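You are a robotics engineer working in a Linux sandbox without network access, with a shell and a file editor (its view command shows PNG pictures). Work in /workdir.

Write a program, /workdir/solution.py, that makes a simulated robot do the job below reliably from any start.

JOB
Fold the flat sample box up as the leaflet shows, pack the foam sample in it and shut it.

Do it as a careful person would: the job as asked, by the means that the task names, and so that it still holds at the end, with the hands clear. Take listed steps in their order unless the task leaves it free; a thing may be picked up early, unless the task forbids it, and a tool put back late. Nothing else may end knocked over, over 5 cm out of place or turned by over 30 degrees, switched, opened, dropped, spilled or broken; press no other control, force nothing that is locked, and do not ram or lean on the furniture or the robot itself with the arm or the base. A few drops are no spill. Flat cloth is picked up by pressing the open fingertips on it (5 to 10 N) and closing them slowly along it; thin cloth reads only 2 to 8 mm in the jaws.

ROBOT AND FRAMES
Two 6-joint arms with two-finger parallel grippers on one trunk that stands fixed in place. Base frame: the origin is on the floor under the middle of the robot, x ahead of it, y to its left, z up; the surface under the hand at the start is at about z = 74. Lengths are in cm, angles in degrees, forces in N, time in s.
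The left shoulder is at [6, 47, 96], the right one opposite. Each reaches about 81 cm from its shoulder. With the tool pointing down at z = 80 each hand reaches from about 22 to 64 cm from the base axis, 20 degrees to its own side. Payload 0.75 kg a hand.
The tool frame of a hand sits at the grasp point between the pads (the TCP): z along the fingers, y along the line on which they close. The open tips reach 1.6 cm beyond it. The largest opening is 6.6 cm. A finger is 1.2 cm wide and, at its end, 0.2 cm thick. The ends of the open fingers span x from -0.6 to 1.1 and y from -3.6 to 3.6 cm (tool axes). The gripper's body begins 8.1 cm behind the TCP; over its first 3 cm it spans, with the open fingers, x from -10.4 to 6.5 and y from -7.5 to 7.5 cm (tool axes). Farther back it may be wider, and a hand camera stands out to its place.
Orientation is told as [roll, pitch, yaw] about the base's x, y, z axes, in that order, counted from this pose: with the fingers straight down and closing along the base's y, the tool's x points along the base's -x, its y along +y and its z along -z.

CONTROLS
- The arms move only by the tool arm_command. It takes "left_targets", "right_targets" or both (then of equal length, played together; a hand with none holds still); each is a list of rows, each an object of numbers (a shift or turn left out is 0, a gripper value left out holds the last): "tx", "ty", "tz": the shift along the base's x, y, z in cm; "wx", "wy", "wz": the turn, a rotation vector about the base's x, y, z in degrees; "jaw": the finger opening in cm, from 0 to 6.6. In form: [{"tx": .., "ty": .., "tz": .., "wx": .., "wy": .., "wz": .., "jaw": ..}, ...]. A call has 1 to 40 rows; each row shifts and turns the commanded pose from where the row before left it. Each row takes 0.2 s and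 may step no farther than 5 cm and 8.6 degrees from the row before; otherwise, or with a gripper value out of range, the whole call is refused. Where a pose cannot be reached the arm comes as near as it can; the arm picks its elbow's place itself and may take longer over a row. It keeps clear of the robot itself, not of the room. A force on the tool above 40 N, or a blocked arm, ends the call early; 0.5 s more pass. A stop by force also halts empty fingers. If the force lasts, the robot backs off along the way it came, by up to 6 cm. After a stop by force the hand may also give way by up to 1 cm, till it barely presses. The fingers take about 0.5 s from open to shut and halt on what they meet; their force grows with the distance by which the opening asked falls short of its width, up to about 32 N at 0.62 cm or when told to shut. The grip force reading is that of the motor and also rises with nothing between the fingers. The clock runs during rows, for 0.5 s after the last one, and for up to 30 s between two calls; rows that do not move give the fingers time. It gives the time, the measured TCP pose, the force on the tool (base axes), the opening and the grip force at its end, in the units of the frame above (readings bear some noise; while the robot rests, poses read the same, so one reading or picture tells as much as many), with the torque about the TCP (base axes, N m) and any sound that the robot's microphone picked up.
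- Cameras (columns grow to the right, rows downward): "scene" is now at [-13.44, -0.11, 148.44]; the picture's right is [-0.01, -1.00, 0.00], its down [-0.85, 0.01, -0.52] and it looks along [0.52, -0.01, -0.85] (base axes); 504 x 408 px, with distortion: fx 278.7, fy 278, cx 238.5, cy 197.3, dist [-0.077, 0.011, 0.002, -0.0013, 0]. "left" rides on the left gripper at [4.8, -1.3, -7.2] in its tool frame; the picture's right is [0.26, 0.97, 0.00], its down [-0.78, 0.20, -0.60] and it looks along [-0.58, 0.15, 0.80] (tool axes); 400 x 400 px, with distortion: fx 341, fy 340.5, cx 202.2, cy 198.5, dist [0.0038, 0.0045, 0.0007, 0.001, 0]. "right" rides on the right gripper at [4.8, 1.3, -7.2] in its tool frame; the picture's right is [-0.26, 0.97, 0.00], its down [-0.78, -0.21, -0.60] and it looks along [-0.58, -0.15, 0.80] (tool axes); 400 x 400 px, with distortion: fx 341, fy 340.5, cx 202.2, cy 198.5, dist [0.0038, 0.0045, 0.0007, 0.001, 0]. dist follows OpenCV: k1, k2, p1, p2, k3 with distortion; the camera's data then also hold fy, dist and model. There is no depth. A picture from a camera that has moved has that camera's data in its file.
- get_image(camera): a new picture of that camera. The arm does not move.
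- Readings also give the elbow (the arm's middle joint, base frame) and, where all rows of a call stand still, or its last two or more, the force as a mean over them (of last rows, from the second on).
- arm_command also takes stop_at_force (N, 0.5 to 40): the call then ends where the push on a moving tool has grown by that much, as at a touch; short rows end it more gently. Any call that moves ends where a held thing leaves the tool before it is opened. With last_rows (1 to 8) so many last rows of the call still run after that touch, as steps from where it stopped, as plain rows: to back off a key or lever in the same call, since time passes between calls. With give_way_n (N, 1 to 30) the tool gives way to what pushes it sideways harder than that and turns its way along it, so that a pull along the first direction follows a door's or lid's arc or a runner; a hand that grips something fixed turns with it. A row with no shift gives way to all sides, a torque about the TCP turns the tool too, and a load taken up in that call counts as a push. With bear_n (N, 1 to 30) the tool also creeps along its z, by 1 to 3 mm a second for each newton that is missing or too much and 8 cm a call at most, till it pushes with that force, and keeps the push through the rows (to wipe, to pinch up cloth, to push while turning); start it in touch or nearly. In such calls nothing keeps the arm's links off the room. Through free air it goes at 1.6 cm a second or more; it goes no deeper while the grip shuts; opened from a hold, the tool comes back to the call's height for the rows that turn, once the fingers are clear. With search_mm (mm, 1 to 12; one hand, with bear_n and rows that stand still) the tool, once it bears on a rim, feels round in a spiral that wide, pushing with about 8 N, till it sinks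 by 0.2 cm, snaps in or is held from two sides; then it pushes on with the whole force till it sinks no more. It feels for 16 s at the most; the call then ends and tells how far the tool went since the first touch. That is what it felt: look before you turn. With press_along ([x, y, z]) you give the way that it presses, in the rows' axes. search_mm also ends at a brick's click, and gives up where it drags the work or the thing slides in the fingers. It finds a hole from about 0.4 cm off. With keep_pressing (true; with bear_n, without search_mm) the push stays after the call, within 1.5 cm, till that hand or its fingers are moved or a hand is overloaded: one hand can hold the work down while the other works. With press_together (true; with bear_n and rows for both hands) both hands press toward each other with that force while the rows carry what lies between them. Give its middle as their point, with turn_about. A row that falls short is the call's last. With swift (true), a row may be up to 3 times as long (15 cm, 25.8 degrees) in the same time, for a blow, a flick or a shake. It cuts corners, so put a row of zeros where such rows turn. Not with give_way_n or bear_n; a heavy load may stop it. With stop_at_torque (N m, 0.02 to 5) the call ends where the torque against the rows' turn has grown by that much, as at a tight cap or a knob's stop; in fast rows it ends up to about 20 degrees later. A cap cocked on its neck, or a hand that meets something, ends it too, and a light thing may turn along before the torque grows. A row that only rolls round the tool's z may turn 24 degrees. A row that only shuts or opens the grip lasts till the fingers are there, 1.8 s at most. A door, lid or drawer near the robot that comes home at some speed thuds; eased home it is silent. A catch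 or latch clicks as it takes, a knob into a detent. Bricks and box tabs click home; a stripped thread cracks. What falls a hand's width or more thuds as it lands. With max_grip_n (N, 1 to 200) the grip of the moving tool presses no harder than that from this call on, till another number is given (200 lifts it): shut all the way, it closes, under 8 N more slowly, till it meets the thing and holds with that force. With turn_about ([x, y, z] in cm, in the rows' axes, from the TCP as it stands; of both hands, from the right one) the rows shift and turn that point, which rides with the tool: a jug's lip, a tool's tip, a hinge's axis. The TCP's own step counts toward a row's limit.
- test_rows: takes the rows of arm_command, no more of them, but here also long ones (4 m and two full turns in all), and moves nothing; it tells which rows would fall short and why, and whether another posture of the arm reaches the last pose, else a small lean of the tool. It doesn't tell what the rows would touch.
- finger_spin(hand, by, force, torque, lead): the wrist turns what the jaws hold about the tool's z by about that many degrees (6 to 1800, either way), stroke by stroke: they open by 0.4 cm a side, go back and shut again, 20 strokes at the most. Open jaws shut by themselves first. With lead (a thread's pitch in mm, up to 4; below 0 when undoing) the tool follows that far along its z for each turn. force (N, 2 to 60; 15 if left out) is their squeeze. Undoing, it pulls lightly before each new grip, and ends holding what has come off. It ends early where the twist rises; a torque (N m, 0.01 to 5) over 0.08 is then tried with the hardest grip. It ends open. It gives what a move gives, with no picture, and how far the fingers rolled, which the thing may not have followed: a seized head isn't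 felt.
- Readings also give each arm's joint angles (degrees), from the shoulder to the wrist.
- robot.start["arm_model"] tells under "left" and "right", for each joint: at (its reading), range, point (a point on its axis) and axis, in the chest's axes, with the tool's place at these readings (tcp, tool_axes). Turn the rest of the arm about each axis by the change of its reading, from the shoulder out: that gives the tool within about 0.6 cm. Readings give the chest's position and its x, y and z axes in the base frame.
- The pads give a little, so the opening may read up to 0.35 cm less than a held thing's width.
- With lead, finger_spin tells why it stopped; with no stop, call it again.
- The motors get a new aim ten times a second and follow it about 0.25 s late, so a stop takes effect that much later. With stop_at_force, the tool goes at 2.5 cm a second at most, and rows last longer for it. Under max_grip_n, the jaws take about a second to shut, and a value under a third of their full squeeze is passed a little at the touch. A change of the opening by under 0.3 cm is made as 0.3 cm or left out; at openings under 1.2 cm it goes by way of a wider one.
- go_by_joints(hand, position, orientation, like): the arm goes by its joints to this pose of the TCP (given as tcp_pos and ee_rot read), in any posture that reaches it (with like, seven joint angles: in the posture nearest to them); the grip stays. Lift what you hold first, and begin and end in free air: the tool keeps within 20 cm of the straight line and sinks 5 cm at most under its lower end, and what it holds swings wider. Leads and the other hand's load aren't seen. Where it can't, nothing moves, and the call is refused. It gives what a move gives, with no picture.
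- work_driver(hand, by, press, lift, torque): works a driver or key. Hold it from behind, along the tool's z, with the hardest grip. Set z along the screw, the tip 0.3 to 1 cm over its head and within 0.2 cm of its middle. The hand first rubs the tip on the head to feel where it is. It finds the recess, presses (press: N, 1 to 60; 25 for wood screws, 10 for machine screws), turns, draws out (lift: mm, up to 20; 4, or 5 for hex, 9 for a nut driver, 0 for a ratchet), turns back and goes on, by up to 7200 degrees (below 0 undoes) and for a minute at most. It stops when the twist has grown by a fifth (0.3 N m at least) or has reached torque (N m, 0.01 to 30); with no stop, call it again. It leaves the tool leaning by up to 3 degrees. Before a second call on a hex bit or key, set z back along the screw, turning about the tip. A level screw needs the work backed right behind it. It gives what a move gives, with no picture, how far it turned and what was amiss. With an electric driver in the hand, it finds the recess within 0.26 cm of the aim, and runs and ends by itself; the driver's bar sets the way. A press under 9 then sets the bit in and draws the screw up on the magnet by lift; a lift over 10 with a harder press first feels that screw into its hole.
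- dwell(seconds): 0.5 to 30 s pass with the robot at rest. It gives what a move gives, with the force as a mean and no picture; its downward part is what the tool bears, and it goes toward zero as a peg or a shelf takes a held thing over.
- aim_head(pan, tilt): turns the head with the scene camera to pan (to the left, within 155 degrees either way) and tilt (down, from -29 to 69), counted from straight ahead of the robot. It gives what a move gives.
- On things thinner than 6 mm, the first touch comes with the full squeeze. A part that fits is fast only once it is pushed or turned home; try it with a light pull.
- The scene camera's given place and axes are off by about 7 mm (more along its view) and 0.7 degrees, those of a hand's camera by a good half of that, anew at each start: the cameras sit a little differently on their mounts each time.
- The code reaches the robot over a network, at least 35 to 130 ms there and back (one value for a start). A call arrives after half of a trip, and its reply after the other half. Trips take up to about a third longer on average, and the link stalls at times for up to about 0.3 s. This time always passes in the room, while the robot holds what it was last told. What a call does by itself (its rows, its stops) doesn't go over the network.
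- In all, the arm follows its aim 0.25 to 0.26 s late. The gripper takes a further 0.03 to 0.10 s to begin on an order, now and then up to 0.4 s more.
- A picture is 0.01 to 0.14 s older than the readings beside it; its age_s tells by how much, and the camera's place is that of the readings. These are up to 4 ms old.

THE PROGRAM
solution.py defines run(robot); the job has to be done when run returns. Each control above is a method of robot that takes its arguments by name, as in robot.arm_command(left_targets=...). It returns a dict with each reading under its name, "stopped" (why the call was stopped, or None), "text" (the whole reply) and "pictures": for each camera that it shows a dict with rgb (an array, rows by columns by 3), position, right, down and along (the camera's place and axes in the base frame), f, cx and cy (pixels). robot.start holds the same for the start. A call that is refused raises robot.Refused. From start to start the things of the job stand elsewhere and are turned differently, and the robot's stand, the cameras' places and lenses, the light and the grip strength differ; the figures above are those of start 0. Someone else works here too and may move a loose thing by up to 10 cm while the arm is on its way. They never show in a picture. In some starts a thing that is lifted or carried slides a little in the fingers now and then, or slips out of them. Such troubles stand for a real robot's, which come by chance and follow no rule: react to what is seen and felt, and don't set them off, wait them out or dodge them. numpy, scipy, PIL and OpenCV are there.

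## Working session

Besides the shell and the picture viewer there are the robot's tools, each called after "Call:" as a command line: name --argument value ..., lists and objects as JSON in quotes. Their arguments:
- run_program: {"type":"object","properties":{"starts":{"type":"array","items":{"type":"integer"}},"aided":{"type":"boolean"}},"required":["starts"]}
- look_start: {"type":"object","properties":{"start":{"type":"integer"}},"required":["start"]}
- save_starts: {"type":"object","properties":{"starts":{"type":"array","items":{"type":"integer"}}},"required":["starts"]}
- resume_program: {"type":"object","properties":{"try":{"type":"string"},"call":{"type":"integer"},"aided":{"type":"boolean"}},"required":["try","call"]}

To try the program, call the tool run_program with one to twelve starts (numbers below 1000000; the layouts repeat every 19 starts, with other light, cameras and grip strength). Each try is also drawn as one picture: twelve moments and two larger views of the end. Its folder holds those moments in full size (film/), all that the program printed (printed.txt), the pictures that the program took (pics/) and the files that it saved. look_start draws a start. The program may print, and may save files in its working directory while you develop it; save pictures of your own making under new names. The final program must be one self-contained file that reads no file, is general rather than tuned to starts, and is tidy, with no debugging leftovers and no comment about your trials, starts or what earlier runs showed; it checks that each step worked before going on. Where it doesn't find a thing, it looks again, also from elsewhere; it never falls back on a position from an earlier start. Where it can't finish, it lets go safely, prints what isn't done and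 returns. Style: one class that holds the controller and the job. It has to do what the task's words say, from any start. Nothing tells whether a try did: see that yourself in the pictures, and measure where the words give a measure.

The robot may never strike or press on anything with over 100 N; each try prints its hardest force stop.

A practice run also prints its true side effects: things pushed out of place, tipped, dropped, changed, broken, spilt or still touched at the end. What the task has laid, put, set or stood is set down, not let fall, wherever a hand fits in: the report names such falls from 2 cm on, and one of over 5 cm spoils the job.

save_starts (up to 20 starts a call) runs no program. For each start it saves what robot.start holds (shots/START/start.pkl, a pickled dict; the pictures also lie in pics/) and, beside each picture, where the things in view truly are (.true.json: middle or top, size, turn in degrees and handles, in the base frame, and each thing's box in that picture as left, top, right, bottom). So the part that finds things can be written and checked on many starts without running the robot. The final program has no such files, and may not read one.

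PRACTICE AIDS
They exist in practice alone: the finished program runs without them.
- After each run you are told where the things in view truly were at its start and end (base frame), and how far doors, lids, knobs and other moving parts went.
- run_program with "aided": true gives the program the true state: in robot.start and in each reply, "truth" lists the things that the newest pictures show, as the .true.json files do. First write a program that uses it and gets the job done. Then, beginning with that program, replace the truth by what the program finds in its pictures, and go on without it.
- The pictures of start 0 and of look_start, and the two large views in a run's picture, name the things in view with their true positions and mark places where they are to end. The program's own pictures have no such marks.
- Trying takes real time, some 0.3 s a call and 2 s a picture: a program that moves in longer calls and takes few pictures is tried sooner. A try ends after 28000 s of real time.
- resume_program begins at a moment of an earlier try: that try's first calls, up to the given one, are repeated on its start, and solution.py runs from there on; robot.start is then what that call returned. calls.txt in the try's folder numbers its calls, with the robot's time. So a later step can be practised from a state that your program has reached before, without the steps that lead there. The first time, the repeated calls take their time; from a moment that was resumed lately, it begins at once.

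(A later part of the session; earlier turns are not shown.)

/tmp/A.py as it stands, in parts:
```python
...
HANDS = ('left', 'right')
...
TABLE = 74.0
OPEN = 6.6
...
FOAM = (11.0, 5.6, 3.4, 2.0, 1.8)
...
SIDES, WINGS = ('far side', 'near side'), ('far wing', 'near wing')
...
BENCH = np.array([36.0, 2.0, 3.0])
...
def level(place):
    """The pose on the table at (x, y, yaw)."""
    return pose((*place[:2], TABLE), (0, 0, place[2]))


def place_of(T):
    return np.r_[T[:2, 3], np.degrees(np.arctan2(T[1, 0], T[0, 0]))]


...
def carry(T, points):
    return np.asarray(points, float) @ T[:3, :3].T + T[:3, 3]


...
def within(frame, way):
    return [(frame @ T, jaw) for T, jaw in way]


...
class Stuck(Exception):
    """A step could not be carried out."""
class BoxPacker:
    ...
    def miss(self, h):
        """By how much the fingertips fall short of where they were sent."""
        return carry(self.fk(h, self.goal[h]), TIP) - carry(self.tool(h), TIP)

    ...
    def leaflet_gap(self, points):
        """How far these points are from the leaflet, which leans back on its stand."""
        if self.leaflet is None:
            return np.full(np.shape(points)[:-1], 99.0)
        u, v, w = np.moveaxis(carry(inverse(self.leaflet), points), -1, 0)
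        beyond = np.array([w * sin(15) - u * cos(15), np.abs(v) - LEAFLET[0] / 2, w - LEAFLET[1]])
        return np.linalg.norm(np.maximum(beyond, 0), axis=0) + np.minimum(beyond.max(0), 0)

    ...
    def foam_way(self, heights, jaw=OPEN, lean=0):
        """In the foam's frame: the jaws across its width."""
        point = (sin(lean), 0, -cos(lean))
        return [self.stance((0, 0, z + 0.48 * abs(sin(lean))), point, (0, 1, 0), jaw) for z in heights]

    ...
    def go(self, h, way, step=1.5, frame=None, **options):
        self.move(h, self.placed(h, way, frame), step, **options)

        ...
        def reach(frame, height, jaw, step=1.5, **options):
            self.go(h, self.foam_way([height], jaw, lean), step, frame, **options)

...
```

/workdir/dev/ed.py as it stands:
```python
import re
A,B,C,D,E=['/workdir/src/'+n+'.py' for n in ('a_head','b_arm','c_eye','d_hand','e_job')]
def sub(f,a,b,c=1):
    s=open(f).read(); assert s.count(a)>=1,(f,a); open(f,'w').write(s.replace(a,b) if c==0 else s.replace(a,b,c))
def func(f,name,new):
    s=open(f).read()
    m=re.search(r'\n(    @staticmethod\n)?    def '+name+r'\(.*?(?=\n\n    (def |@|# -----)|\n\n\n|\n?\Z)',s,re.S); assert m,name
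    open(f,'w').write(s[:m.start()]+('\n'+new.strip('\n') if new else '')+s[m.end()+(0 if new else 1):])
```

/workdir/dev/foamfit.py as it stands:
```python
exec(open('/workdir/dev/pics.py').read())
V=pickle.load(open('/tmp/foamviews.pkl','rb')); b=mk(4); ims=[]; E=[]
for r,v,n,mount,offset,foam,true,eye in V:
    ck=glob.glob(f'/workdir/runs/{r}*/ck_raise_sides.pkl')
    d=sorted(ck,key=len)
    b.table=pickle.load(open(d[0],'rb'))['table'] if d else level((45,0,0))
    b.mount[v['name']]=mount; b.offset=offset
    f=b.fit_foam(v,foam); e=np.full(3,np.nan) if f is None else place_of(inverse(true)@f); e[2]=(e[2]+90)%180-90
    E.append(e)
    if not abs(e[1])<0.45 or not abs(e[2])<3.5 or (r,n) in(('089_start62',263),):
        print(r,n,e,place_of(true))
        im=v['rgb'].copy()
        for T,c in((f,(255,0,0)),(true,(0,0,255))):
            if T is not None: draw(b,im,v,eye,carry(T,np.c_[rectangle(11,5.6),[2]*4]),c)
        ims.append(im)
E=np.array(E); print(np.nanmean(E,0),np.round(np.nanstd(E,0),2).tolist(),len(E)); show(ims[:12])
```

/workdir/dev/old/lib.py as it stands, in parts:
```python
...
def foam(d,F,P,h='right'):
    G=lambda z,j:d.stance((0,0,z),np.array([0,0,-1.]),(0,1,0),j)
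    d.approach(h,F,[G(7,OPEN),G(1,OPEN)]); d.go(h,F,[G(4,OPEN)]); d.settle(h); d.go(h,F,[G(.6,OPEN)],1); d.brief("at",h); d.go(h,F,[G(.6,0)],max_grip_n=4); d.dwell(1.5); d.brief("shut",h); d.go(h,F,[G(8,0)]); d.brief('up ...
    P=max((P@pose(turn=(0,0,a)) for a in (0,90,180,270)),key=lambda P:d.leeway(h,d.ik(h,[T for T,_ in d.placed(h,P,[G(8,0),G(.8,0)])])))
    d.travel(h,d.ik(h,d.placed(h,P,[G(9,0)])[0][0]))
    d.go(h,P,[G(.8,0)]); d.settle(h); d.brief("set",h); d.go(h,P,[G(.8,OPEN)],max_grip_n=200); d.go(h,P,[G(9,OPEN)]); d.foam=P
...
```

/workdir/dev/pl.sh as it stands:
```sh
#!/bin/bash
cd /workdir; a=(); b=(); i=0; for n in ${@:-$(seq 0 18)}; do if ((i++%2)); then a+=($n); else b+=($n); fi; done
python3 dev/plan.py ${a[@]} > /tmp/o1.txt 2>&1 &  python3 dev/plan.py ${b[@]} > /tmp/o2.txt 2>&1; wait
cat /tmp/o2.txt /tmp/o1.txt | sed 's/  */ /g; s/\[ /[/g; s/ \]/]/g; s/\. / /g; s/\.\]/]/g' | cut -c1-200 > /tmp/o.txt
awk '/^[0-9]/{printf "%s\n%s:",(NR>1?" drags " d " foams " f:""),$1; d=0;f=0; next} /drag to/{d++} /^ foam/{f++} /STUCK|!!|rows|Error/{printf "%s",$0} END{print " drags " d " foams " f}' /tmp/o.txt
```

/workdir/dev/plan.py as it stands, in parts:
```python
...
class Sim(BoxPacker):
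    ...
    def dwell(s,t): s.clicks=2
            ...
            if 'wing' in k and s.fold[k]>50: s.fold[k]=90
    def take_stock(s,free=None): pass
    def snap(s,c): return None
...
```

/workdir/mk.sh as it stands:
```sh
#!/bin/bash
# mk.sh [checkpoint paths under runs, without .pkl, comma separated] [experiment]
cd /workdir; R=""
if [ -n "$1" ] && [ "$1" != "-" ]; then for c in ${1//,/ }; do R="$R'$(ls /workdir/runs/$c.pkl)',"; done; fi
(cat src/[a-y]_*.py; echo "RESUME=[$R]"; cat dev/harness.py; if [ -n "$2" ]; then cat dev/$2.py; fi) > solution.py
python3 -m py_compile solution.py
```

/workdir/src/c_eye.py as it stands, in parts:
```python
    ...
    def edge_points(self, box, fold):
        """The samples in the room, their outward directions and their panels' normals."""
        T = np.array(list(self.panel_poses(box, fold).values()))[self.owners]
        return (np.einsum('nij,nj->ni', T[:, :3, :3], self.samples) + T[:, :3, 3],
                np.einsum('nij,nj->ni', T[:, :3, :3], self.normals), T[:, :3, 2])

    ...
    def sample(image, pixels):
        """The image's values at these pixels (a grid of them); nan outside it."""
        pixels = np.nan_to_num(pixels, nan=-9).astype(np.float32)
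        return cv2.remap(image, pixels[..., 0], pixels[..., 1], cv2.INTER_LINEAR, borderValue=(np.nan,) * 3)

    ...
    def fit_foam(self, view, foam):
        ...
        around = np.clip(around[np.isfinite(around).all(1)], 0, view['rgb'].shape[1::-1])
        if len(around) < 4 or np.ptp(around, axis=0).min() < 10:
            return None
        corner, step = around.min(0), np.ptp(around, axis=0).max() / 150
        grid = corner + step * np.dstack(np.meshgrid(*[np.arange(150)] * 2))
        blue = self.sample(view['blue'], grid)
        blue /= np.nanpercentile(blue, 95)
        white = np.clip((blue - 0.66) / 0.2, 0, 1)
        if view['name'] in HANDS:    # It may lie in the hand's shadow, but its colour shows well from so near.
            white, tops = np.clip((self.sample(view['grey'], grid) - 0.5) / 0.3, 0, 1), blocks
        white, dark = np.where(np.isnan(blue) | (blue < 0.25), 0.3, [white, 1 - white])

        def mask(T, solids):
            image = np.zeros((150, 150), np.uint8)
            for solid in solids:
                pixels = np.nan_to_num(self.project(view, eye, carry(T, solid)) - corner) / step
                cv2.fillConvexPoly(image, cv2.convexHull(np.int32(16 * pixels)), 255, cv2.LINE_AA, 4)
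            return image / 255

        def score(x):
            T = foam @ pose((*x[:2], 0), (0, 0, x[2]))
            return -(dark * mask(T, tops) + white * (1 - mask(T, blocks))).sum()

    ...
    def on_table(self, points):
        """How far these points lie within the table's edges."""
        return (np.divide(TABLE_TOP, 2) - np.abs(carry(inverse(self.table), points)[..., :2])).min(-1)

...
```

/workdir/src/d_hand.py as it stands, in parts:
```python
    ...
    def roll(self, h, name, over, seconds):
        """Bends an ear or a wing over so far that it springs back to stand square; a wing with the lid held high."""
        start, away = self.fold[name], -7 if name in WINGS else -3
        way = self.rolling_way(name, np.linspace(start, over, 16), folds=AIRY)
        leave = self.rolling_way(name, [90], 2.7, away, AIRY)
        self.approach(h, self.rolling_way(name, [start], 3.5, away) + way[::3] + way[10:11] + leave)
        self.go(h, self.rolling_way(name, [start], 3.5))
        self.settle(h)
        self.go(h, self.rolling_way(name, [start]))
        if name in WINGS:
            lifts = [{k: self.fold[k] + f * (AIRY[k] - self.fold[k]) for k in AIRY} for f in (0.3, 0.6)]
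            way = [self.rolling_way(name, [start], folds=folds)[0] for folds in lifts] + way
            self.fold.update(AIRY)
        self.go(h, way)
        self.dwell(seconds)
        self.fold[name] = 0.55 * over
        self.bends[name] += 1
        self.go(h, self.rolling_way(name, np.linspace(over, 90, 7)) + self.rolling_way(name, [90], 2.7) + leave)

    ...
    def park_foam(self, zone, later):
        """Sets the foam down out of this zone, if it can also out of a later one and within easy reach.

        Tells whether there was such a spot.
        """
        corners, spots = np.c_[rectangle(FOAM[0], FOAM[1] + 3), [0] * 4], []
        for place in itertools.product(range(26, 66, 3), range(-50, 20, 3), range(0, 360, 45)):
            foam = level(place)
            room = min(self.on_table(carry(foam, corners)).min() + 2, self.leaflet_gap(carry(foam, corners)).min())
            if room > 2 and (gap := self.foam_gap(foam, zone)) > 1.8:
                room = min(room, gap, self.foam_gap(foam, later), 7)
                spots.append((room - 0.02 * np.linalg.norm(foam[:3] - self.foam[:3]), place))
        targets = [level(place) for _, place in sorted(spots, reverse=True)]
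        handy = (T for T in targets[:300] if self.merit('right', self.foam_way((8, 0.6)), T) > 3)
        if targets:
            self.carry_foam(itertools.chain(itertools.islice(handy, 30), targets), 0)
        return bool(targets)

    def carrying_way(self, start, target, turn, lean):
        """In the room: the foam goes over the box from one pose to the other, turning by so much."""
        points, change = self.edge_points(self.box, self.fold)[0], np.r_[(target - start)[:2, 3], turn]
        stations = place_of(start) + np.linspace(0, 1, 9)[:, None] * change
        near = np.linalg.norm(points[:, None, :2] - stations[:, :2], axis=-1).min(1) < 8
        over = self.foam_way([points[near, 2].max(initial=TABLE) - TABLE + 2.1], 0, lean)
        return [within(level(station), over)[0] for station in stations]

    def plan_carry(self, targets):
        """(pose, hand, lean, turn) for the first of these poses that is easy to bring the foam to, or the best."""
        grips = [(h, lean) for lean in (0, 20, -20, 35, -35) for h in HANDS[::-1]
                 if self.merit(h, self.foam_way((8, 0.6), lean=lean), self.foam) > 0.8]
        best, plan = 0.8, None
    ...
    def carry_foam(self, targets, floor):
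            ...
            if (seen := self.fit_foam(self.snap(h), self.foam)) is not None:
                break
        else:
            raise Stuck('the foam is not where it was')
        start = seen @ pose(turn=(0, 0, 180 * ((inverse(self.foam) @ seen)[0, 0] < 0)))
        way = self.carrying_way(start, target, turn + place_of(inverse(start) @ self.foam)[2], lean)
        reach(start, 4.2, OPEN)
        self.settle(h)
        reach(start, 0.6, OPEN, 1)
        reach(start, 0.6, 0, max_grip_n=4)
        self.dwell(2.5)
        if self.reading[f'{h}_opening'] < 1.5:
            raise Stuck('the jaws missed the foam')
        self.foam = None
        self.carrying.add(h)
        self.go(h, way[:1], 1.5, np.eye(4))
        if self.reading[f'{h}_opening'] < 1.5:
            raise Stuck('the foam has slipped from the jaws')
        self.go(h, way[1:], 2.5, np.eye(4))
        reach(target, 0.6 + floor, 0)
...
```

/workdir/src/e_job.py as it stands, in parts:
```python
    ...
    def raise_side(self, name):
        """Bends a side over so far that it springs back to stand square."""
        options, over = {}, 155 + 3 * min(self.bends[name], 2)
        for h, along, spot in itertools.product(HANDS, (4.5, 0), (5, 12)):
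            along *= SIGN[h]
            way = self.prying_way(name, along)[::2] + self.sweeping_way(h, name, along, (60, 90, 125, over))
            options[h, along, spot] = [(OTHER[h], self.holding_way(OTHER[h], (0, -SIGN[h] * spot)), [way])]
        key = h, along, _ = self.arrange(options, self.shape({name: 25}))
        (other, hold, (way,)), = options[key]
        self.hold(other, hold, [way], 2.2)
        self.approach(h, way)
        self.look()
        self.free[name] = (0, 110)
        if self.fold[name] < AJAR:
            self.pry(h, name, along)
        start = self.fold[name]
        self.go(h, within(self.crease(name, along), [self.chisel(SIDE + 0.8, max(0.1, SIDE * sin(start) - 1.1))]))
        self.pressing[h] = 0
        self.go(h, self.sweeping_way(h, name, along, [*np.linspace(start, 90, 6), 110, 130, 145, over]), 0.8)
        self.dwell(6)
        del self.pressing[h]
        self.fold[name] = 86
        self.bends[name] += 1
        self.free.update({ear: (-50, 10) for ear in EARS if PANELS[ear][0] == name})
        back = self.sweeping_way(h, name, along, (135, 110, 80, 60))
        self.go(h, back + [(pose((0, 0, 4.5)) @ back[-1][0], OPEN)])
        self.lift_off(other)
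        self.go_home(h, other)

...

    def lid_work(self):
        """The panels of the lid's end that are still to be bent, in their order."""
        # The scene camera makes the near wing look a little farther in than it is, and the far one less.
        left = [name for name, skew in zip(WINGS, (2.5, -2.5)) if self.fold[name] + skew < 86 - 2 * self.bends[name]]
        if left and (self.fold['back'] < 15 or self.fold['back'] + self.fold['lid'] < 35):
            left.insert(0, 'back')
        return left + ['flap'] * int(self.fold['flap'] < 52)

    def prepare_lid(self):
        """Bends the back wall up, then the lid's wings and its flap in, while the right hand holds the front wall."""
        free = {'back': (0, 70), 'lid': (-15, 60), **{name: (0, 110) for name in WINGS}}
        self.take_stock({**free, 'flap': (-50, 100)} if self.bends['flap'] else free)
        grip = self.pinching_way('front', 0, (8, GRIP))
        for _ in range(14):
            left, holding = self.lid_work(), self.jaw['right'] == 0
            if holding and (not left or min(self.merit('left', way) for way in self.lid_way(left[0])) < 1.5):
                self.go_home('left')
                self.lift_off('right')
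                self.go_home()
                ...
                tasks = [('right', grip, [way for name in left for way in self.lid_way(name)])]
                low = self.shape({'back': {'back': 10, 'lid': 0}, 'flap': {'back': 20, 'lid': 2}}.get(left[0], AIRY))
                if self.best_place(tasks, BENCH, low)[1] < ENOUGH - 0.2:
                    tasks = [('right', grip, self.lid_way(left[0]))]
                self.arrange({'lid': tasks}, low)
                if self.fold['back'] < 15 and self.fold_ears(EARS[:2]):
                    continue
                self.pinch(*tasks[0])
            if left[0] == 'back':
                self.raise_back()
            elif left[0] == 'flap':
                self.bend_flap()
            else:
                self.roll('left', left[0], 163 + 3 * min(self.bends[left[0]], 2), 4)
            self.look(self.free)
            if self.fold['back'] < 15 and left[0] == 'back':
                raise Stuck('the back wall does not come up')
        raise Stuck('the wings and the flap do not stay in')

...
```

View /tmp/a.png

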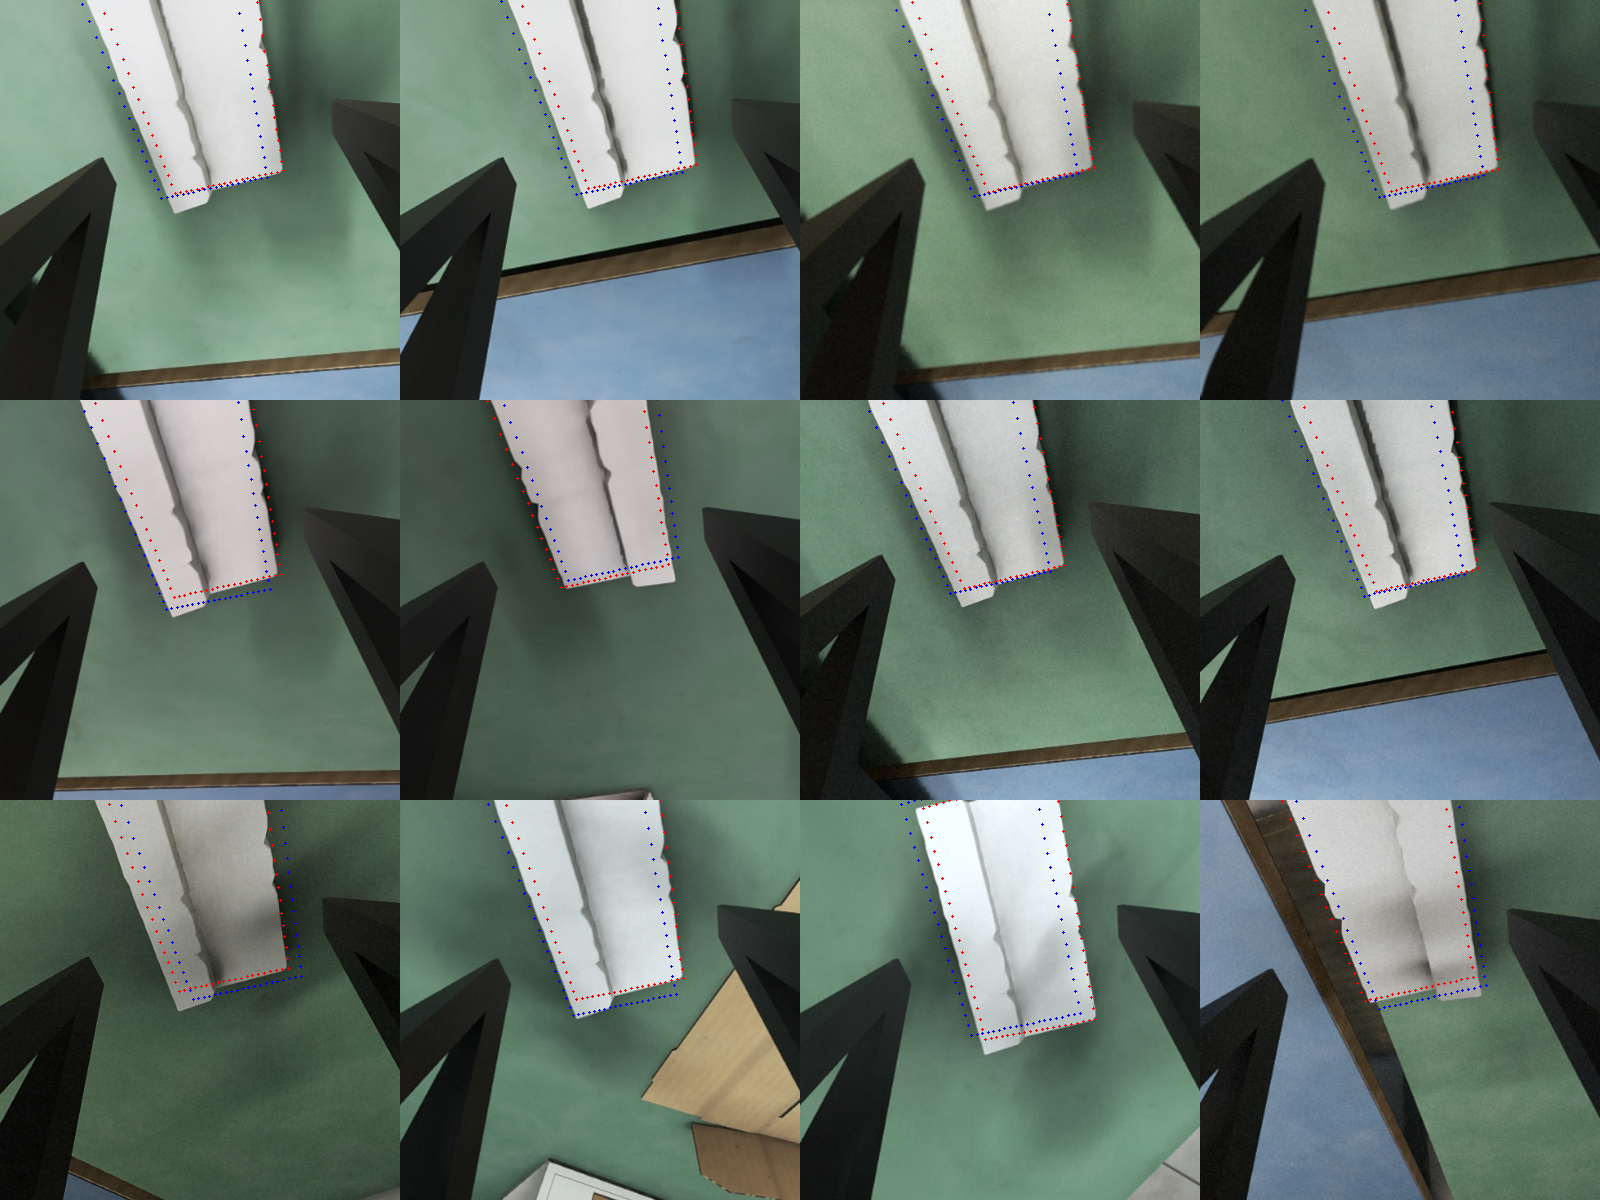

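```bash
cd /workdir && cat > /tmp/e.py <<'E'
exec(open('/workdir/dev/ed.py').read())
sub(C,"""        if view['name'] in HANDS:    # It may lie in the hand's shadow, but its colour shows well from so near.
            white, tops = np.clip((self.sample(view['grey'], grid) - 0.5) / 0.3, 0, 1), blocks
        white, dark = np.where(np.isnan(blue) | (blue < 0.25), 0.3, [white, 1 - white])
""","""        if view['name'] in HANDS:    # It may lie in the hand's shadow, but its colour shows well from so near.
            white, tops = np.clip((self.sample(view['grey'], grid) - 0.5) / 0.3, 0, 1), blocks
        white, dark = np.where(np.isnan(blue) | (blue < 0.25), 0.3, [white, 1 - white])
        rays = np.dstack([(grid - (view['cx'], view['cy'])) / view['f'], np.ones((150, 150))]) @ eye[:3, :3].T
        # The floor beyond the table may be as pale as the foam.
        stray = white * (self.on_table(eye[:3, 3] + rays * (TABLE - eye[2, 3]) / rays[..., 2:]) > 1.5)
""")
sub(C,"return -(dark * mask(T, tops) + white * (1 - mask(T, blocks))).sum()","return -(dark * mask(T, tops) + stray * (1 - mask(T, blocks))).sum()")
sub(D,"room = min(self.on_table(carry(foam, corners)).min() + 2, self.leaflet_gap(carry(foam, corners)).min())",
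      "room = min(self.on_table(carry(foam, corners)).min(), self.leaflet_gap(carry(foam, corners)).min())")
func(D,'carrying_way','''
    def carrying_way(self, start, target, turn, lean):
        """In the room: the foam goes over the box and round the leaflet from one pose to the other, turning so much."""
        points, change = self.edge_points(self.box, self.fold)[0], np.r_[(target - start)[:2, 3], turn]
        stations = place_of(start) + np.linspace(0, 1, 13)[:, None] * change
        for station in stations[1:-1]:
            while self.leaflet_gap(np.r_[station[:2], TABLE]) < FOAM[0] / 2 + 4 and station[0] > BENCH[0]:
                station[0] -= 1
        near = np.linalg.norm(points[:, None, :2] - stations[:, :2], axis=-1).min(1) < 8
        over = self.foam_way([points[near, 2].max(initial=TABLE) - TABLE + 2.1], 0, lean)
        return [within(level(station), over)[0] for station in stations]
''')
sub(D,"""        reach(start, 0.6, OPEN, 1)
""","""        reach(start, 0.6, OPEN, 1)
        if self.miss(h)[2] < -0.9:
            raise Stuck('a finger has come down on the foam')
""")
sub(D,"""        self.go(h, way)
        self.dwell(seconds)
        self.fold[name] = 0.55 * over
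        self.bends[name] += 1
""","""            self.free[name] = (0, 110)
        self.bends[name] += 1
        self.go(h, way)
        self.dwell(seconds)
        self.fold[name] = 0.55 * over
""")
func(E,'lid_work','''
    def lid_work(self):
        """The panels of the lid's end that are still to be bent, in their order."""
        # The scene camera makes the near wing look a little farther in than it is, and the far one less.
        left = [name for name, skew in zip(WINGS, (2.5, -2.5))
                if not self.bends[name] or self.fold[name] + skew < 86 - 2 * self.bends[name]]
        if left and (not self.bends['back'] or self.fold['back'] + self.fold['lid'] < 35):
            left.insert(0, 'back')
        return left + ['flap'] * int(self.fold['flap'] < 52)
''')
sub(E,"**{name: (0, 110) for name in WINGS}}","**{name: (0, 110 if self.bends[name] else 20) for name in WINGS}}")
sub(E,"""            if self.fold['back'] < 15 and left[0] == 'back':
                raise Stuck('the back wall does not come up')
""","""            if left[0] == 'back':
                if self.fold['back'] < 15 and not self.bends['back']:
                    raise Stuck('the back wall does not come up')
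                self.bends['back'] += 1
""")
E
python3 /tmp/e.py; export OMP_NUM_THREADS=1; python3 dev/foamfit.py | tail -8; awk 'length>120{print FILENAME": "FNR}' src/*.py; sed -i "s/def take_stock(s,free=None): pass/def take_stock(s,free=None): s.free=free or s.free/" dev/plan.py; time dev/pl.sh; grep -E '^[0-9]|foam' /tmp/o.txt | cut -c1-70 | awk '/^[0-9]/{printf "\n%s:",$1;next}{sub(/.*->/,"");printf "%s",$0}'
```

```text
086_start56 82 [nan nan nan] [ 54.4 -20.4 104. ]
086_start58 335 [nan nan nan] [ 57.3 -22.3 -90. ]
086_start58 361 [-0.1  0.5  2.2] [ 55.6 -20.7 -90. ]
086_start69 44 [-0.2  0.7  0.4] [ 33.2 -11.8 -87. ]
086_start69 97 [ 0.1  0.8 -0.4] [ 55.2 -23.4 -90. ]
089_start21 114 [-0.6 -0.5 -0.8] [ 43.5 -16.6 -27. ]
089_start62 263 [-0.2 -0.6 -2.6] [59.6 -5.8 45. ]
[-0.1  0.  -0.2] [0.48, 0.36, 0.91] 98

0: rows 3020 drags 9 foams 2
2: rows 2718 drags 4 foams 2
4: rows 2555 drags 4 foams 2
6: rows 3012 drags 7 foams 3
8: rows 3524 drags 10 foams 5
10: rows 2665 drags 4 foams 2
12: rows 3187 drags 8 foams 3
14: rows 2676 drags 6 foams 2
16: rows 2900 drags 7 foams 2
18: rows 2655 drags 5 foams 2
1: rows 2721 drags 5 foams 2
3: rows 3377 drags 10 foams 4
5: rows 3345 drags 9 foams 4
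7: rows 2550 drags 4 foams 2
9: rows 2794 drags 6 foams 2
11: rows 2852 drags 6 foams 2
13: rows 2751 drags 5 foams 2
15: rows 2737 drags 6 foams 2
17: !! left leeway 24 room 0.4 ['roll:1246', 'prepare_lid:1811', '<module>:49'] rows 2538 drags 4 foams 2

0: [29 -35 135] [36.1 7.3 15]
2: [59 -26 -90] [36.7 7.1 -165]
4: [35 -44 90] [36.2 3.1 2]
6: [29 -29 -90] [59 -29 -135] [36.2 2.3 4]
8: [59 -26 135] [59 -26 -135] [65 -20 -135] [56 -20 135] [36.1 7.1 -169]
10: [59 -26 180] [33.1 -0.4 -0]
12: [59 -26 -135] [59 -32 180] [36.2 2.3 4]
14: [59 -26 -90] [31.9 2.1 0]
16: [29 -35 90] [36.2 2.3 4]
18: [59 -35 90] [36.2 3.1 2]
1: [59 -32 0] [36.2 3.1 2]
3: [53 -29 -90] [59 -32 -135] [59 -38 -135] [36.2 2.3 4]
5: [59 -26 180] [62 -8 -135] [53 -17 180] [36.2 2.3 4]
7: [59 -26 180] [32.5 0.8 -0]
9: [59 -35 -90] [36.7 7.1 15]
11: [59 -26 -90] [36.2 2.1 3]
13: [59 -32 90] [36.2 3.1 2]
15: [59 -26 -90] [31.9 2.1 0]
17: [59 -26 -90] [29.5 -0.2 -8]
real	3m15.225s
user	5m51.704s
sys	0m0.740s
```

```bash
cd /workdir && rm -rf /tmp/src_v2 && cp -r src /tmp/src_v2 && ./mk.sh -
```

```text
(no output)
```

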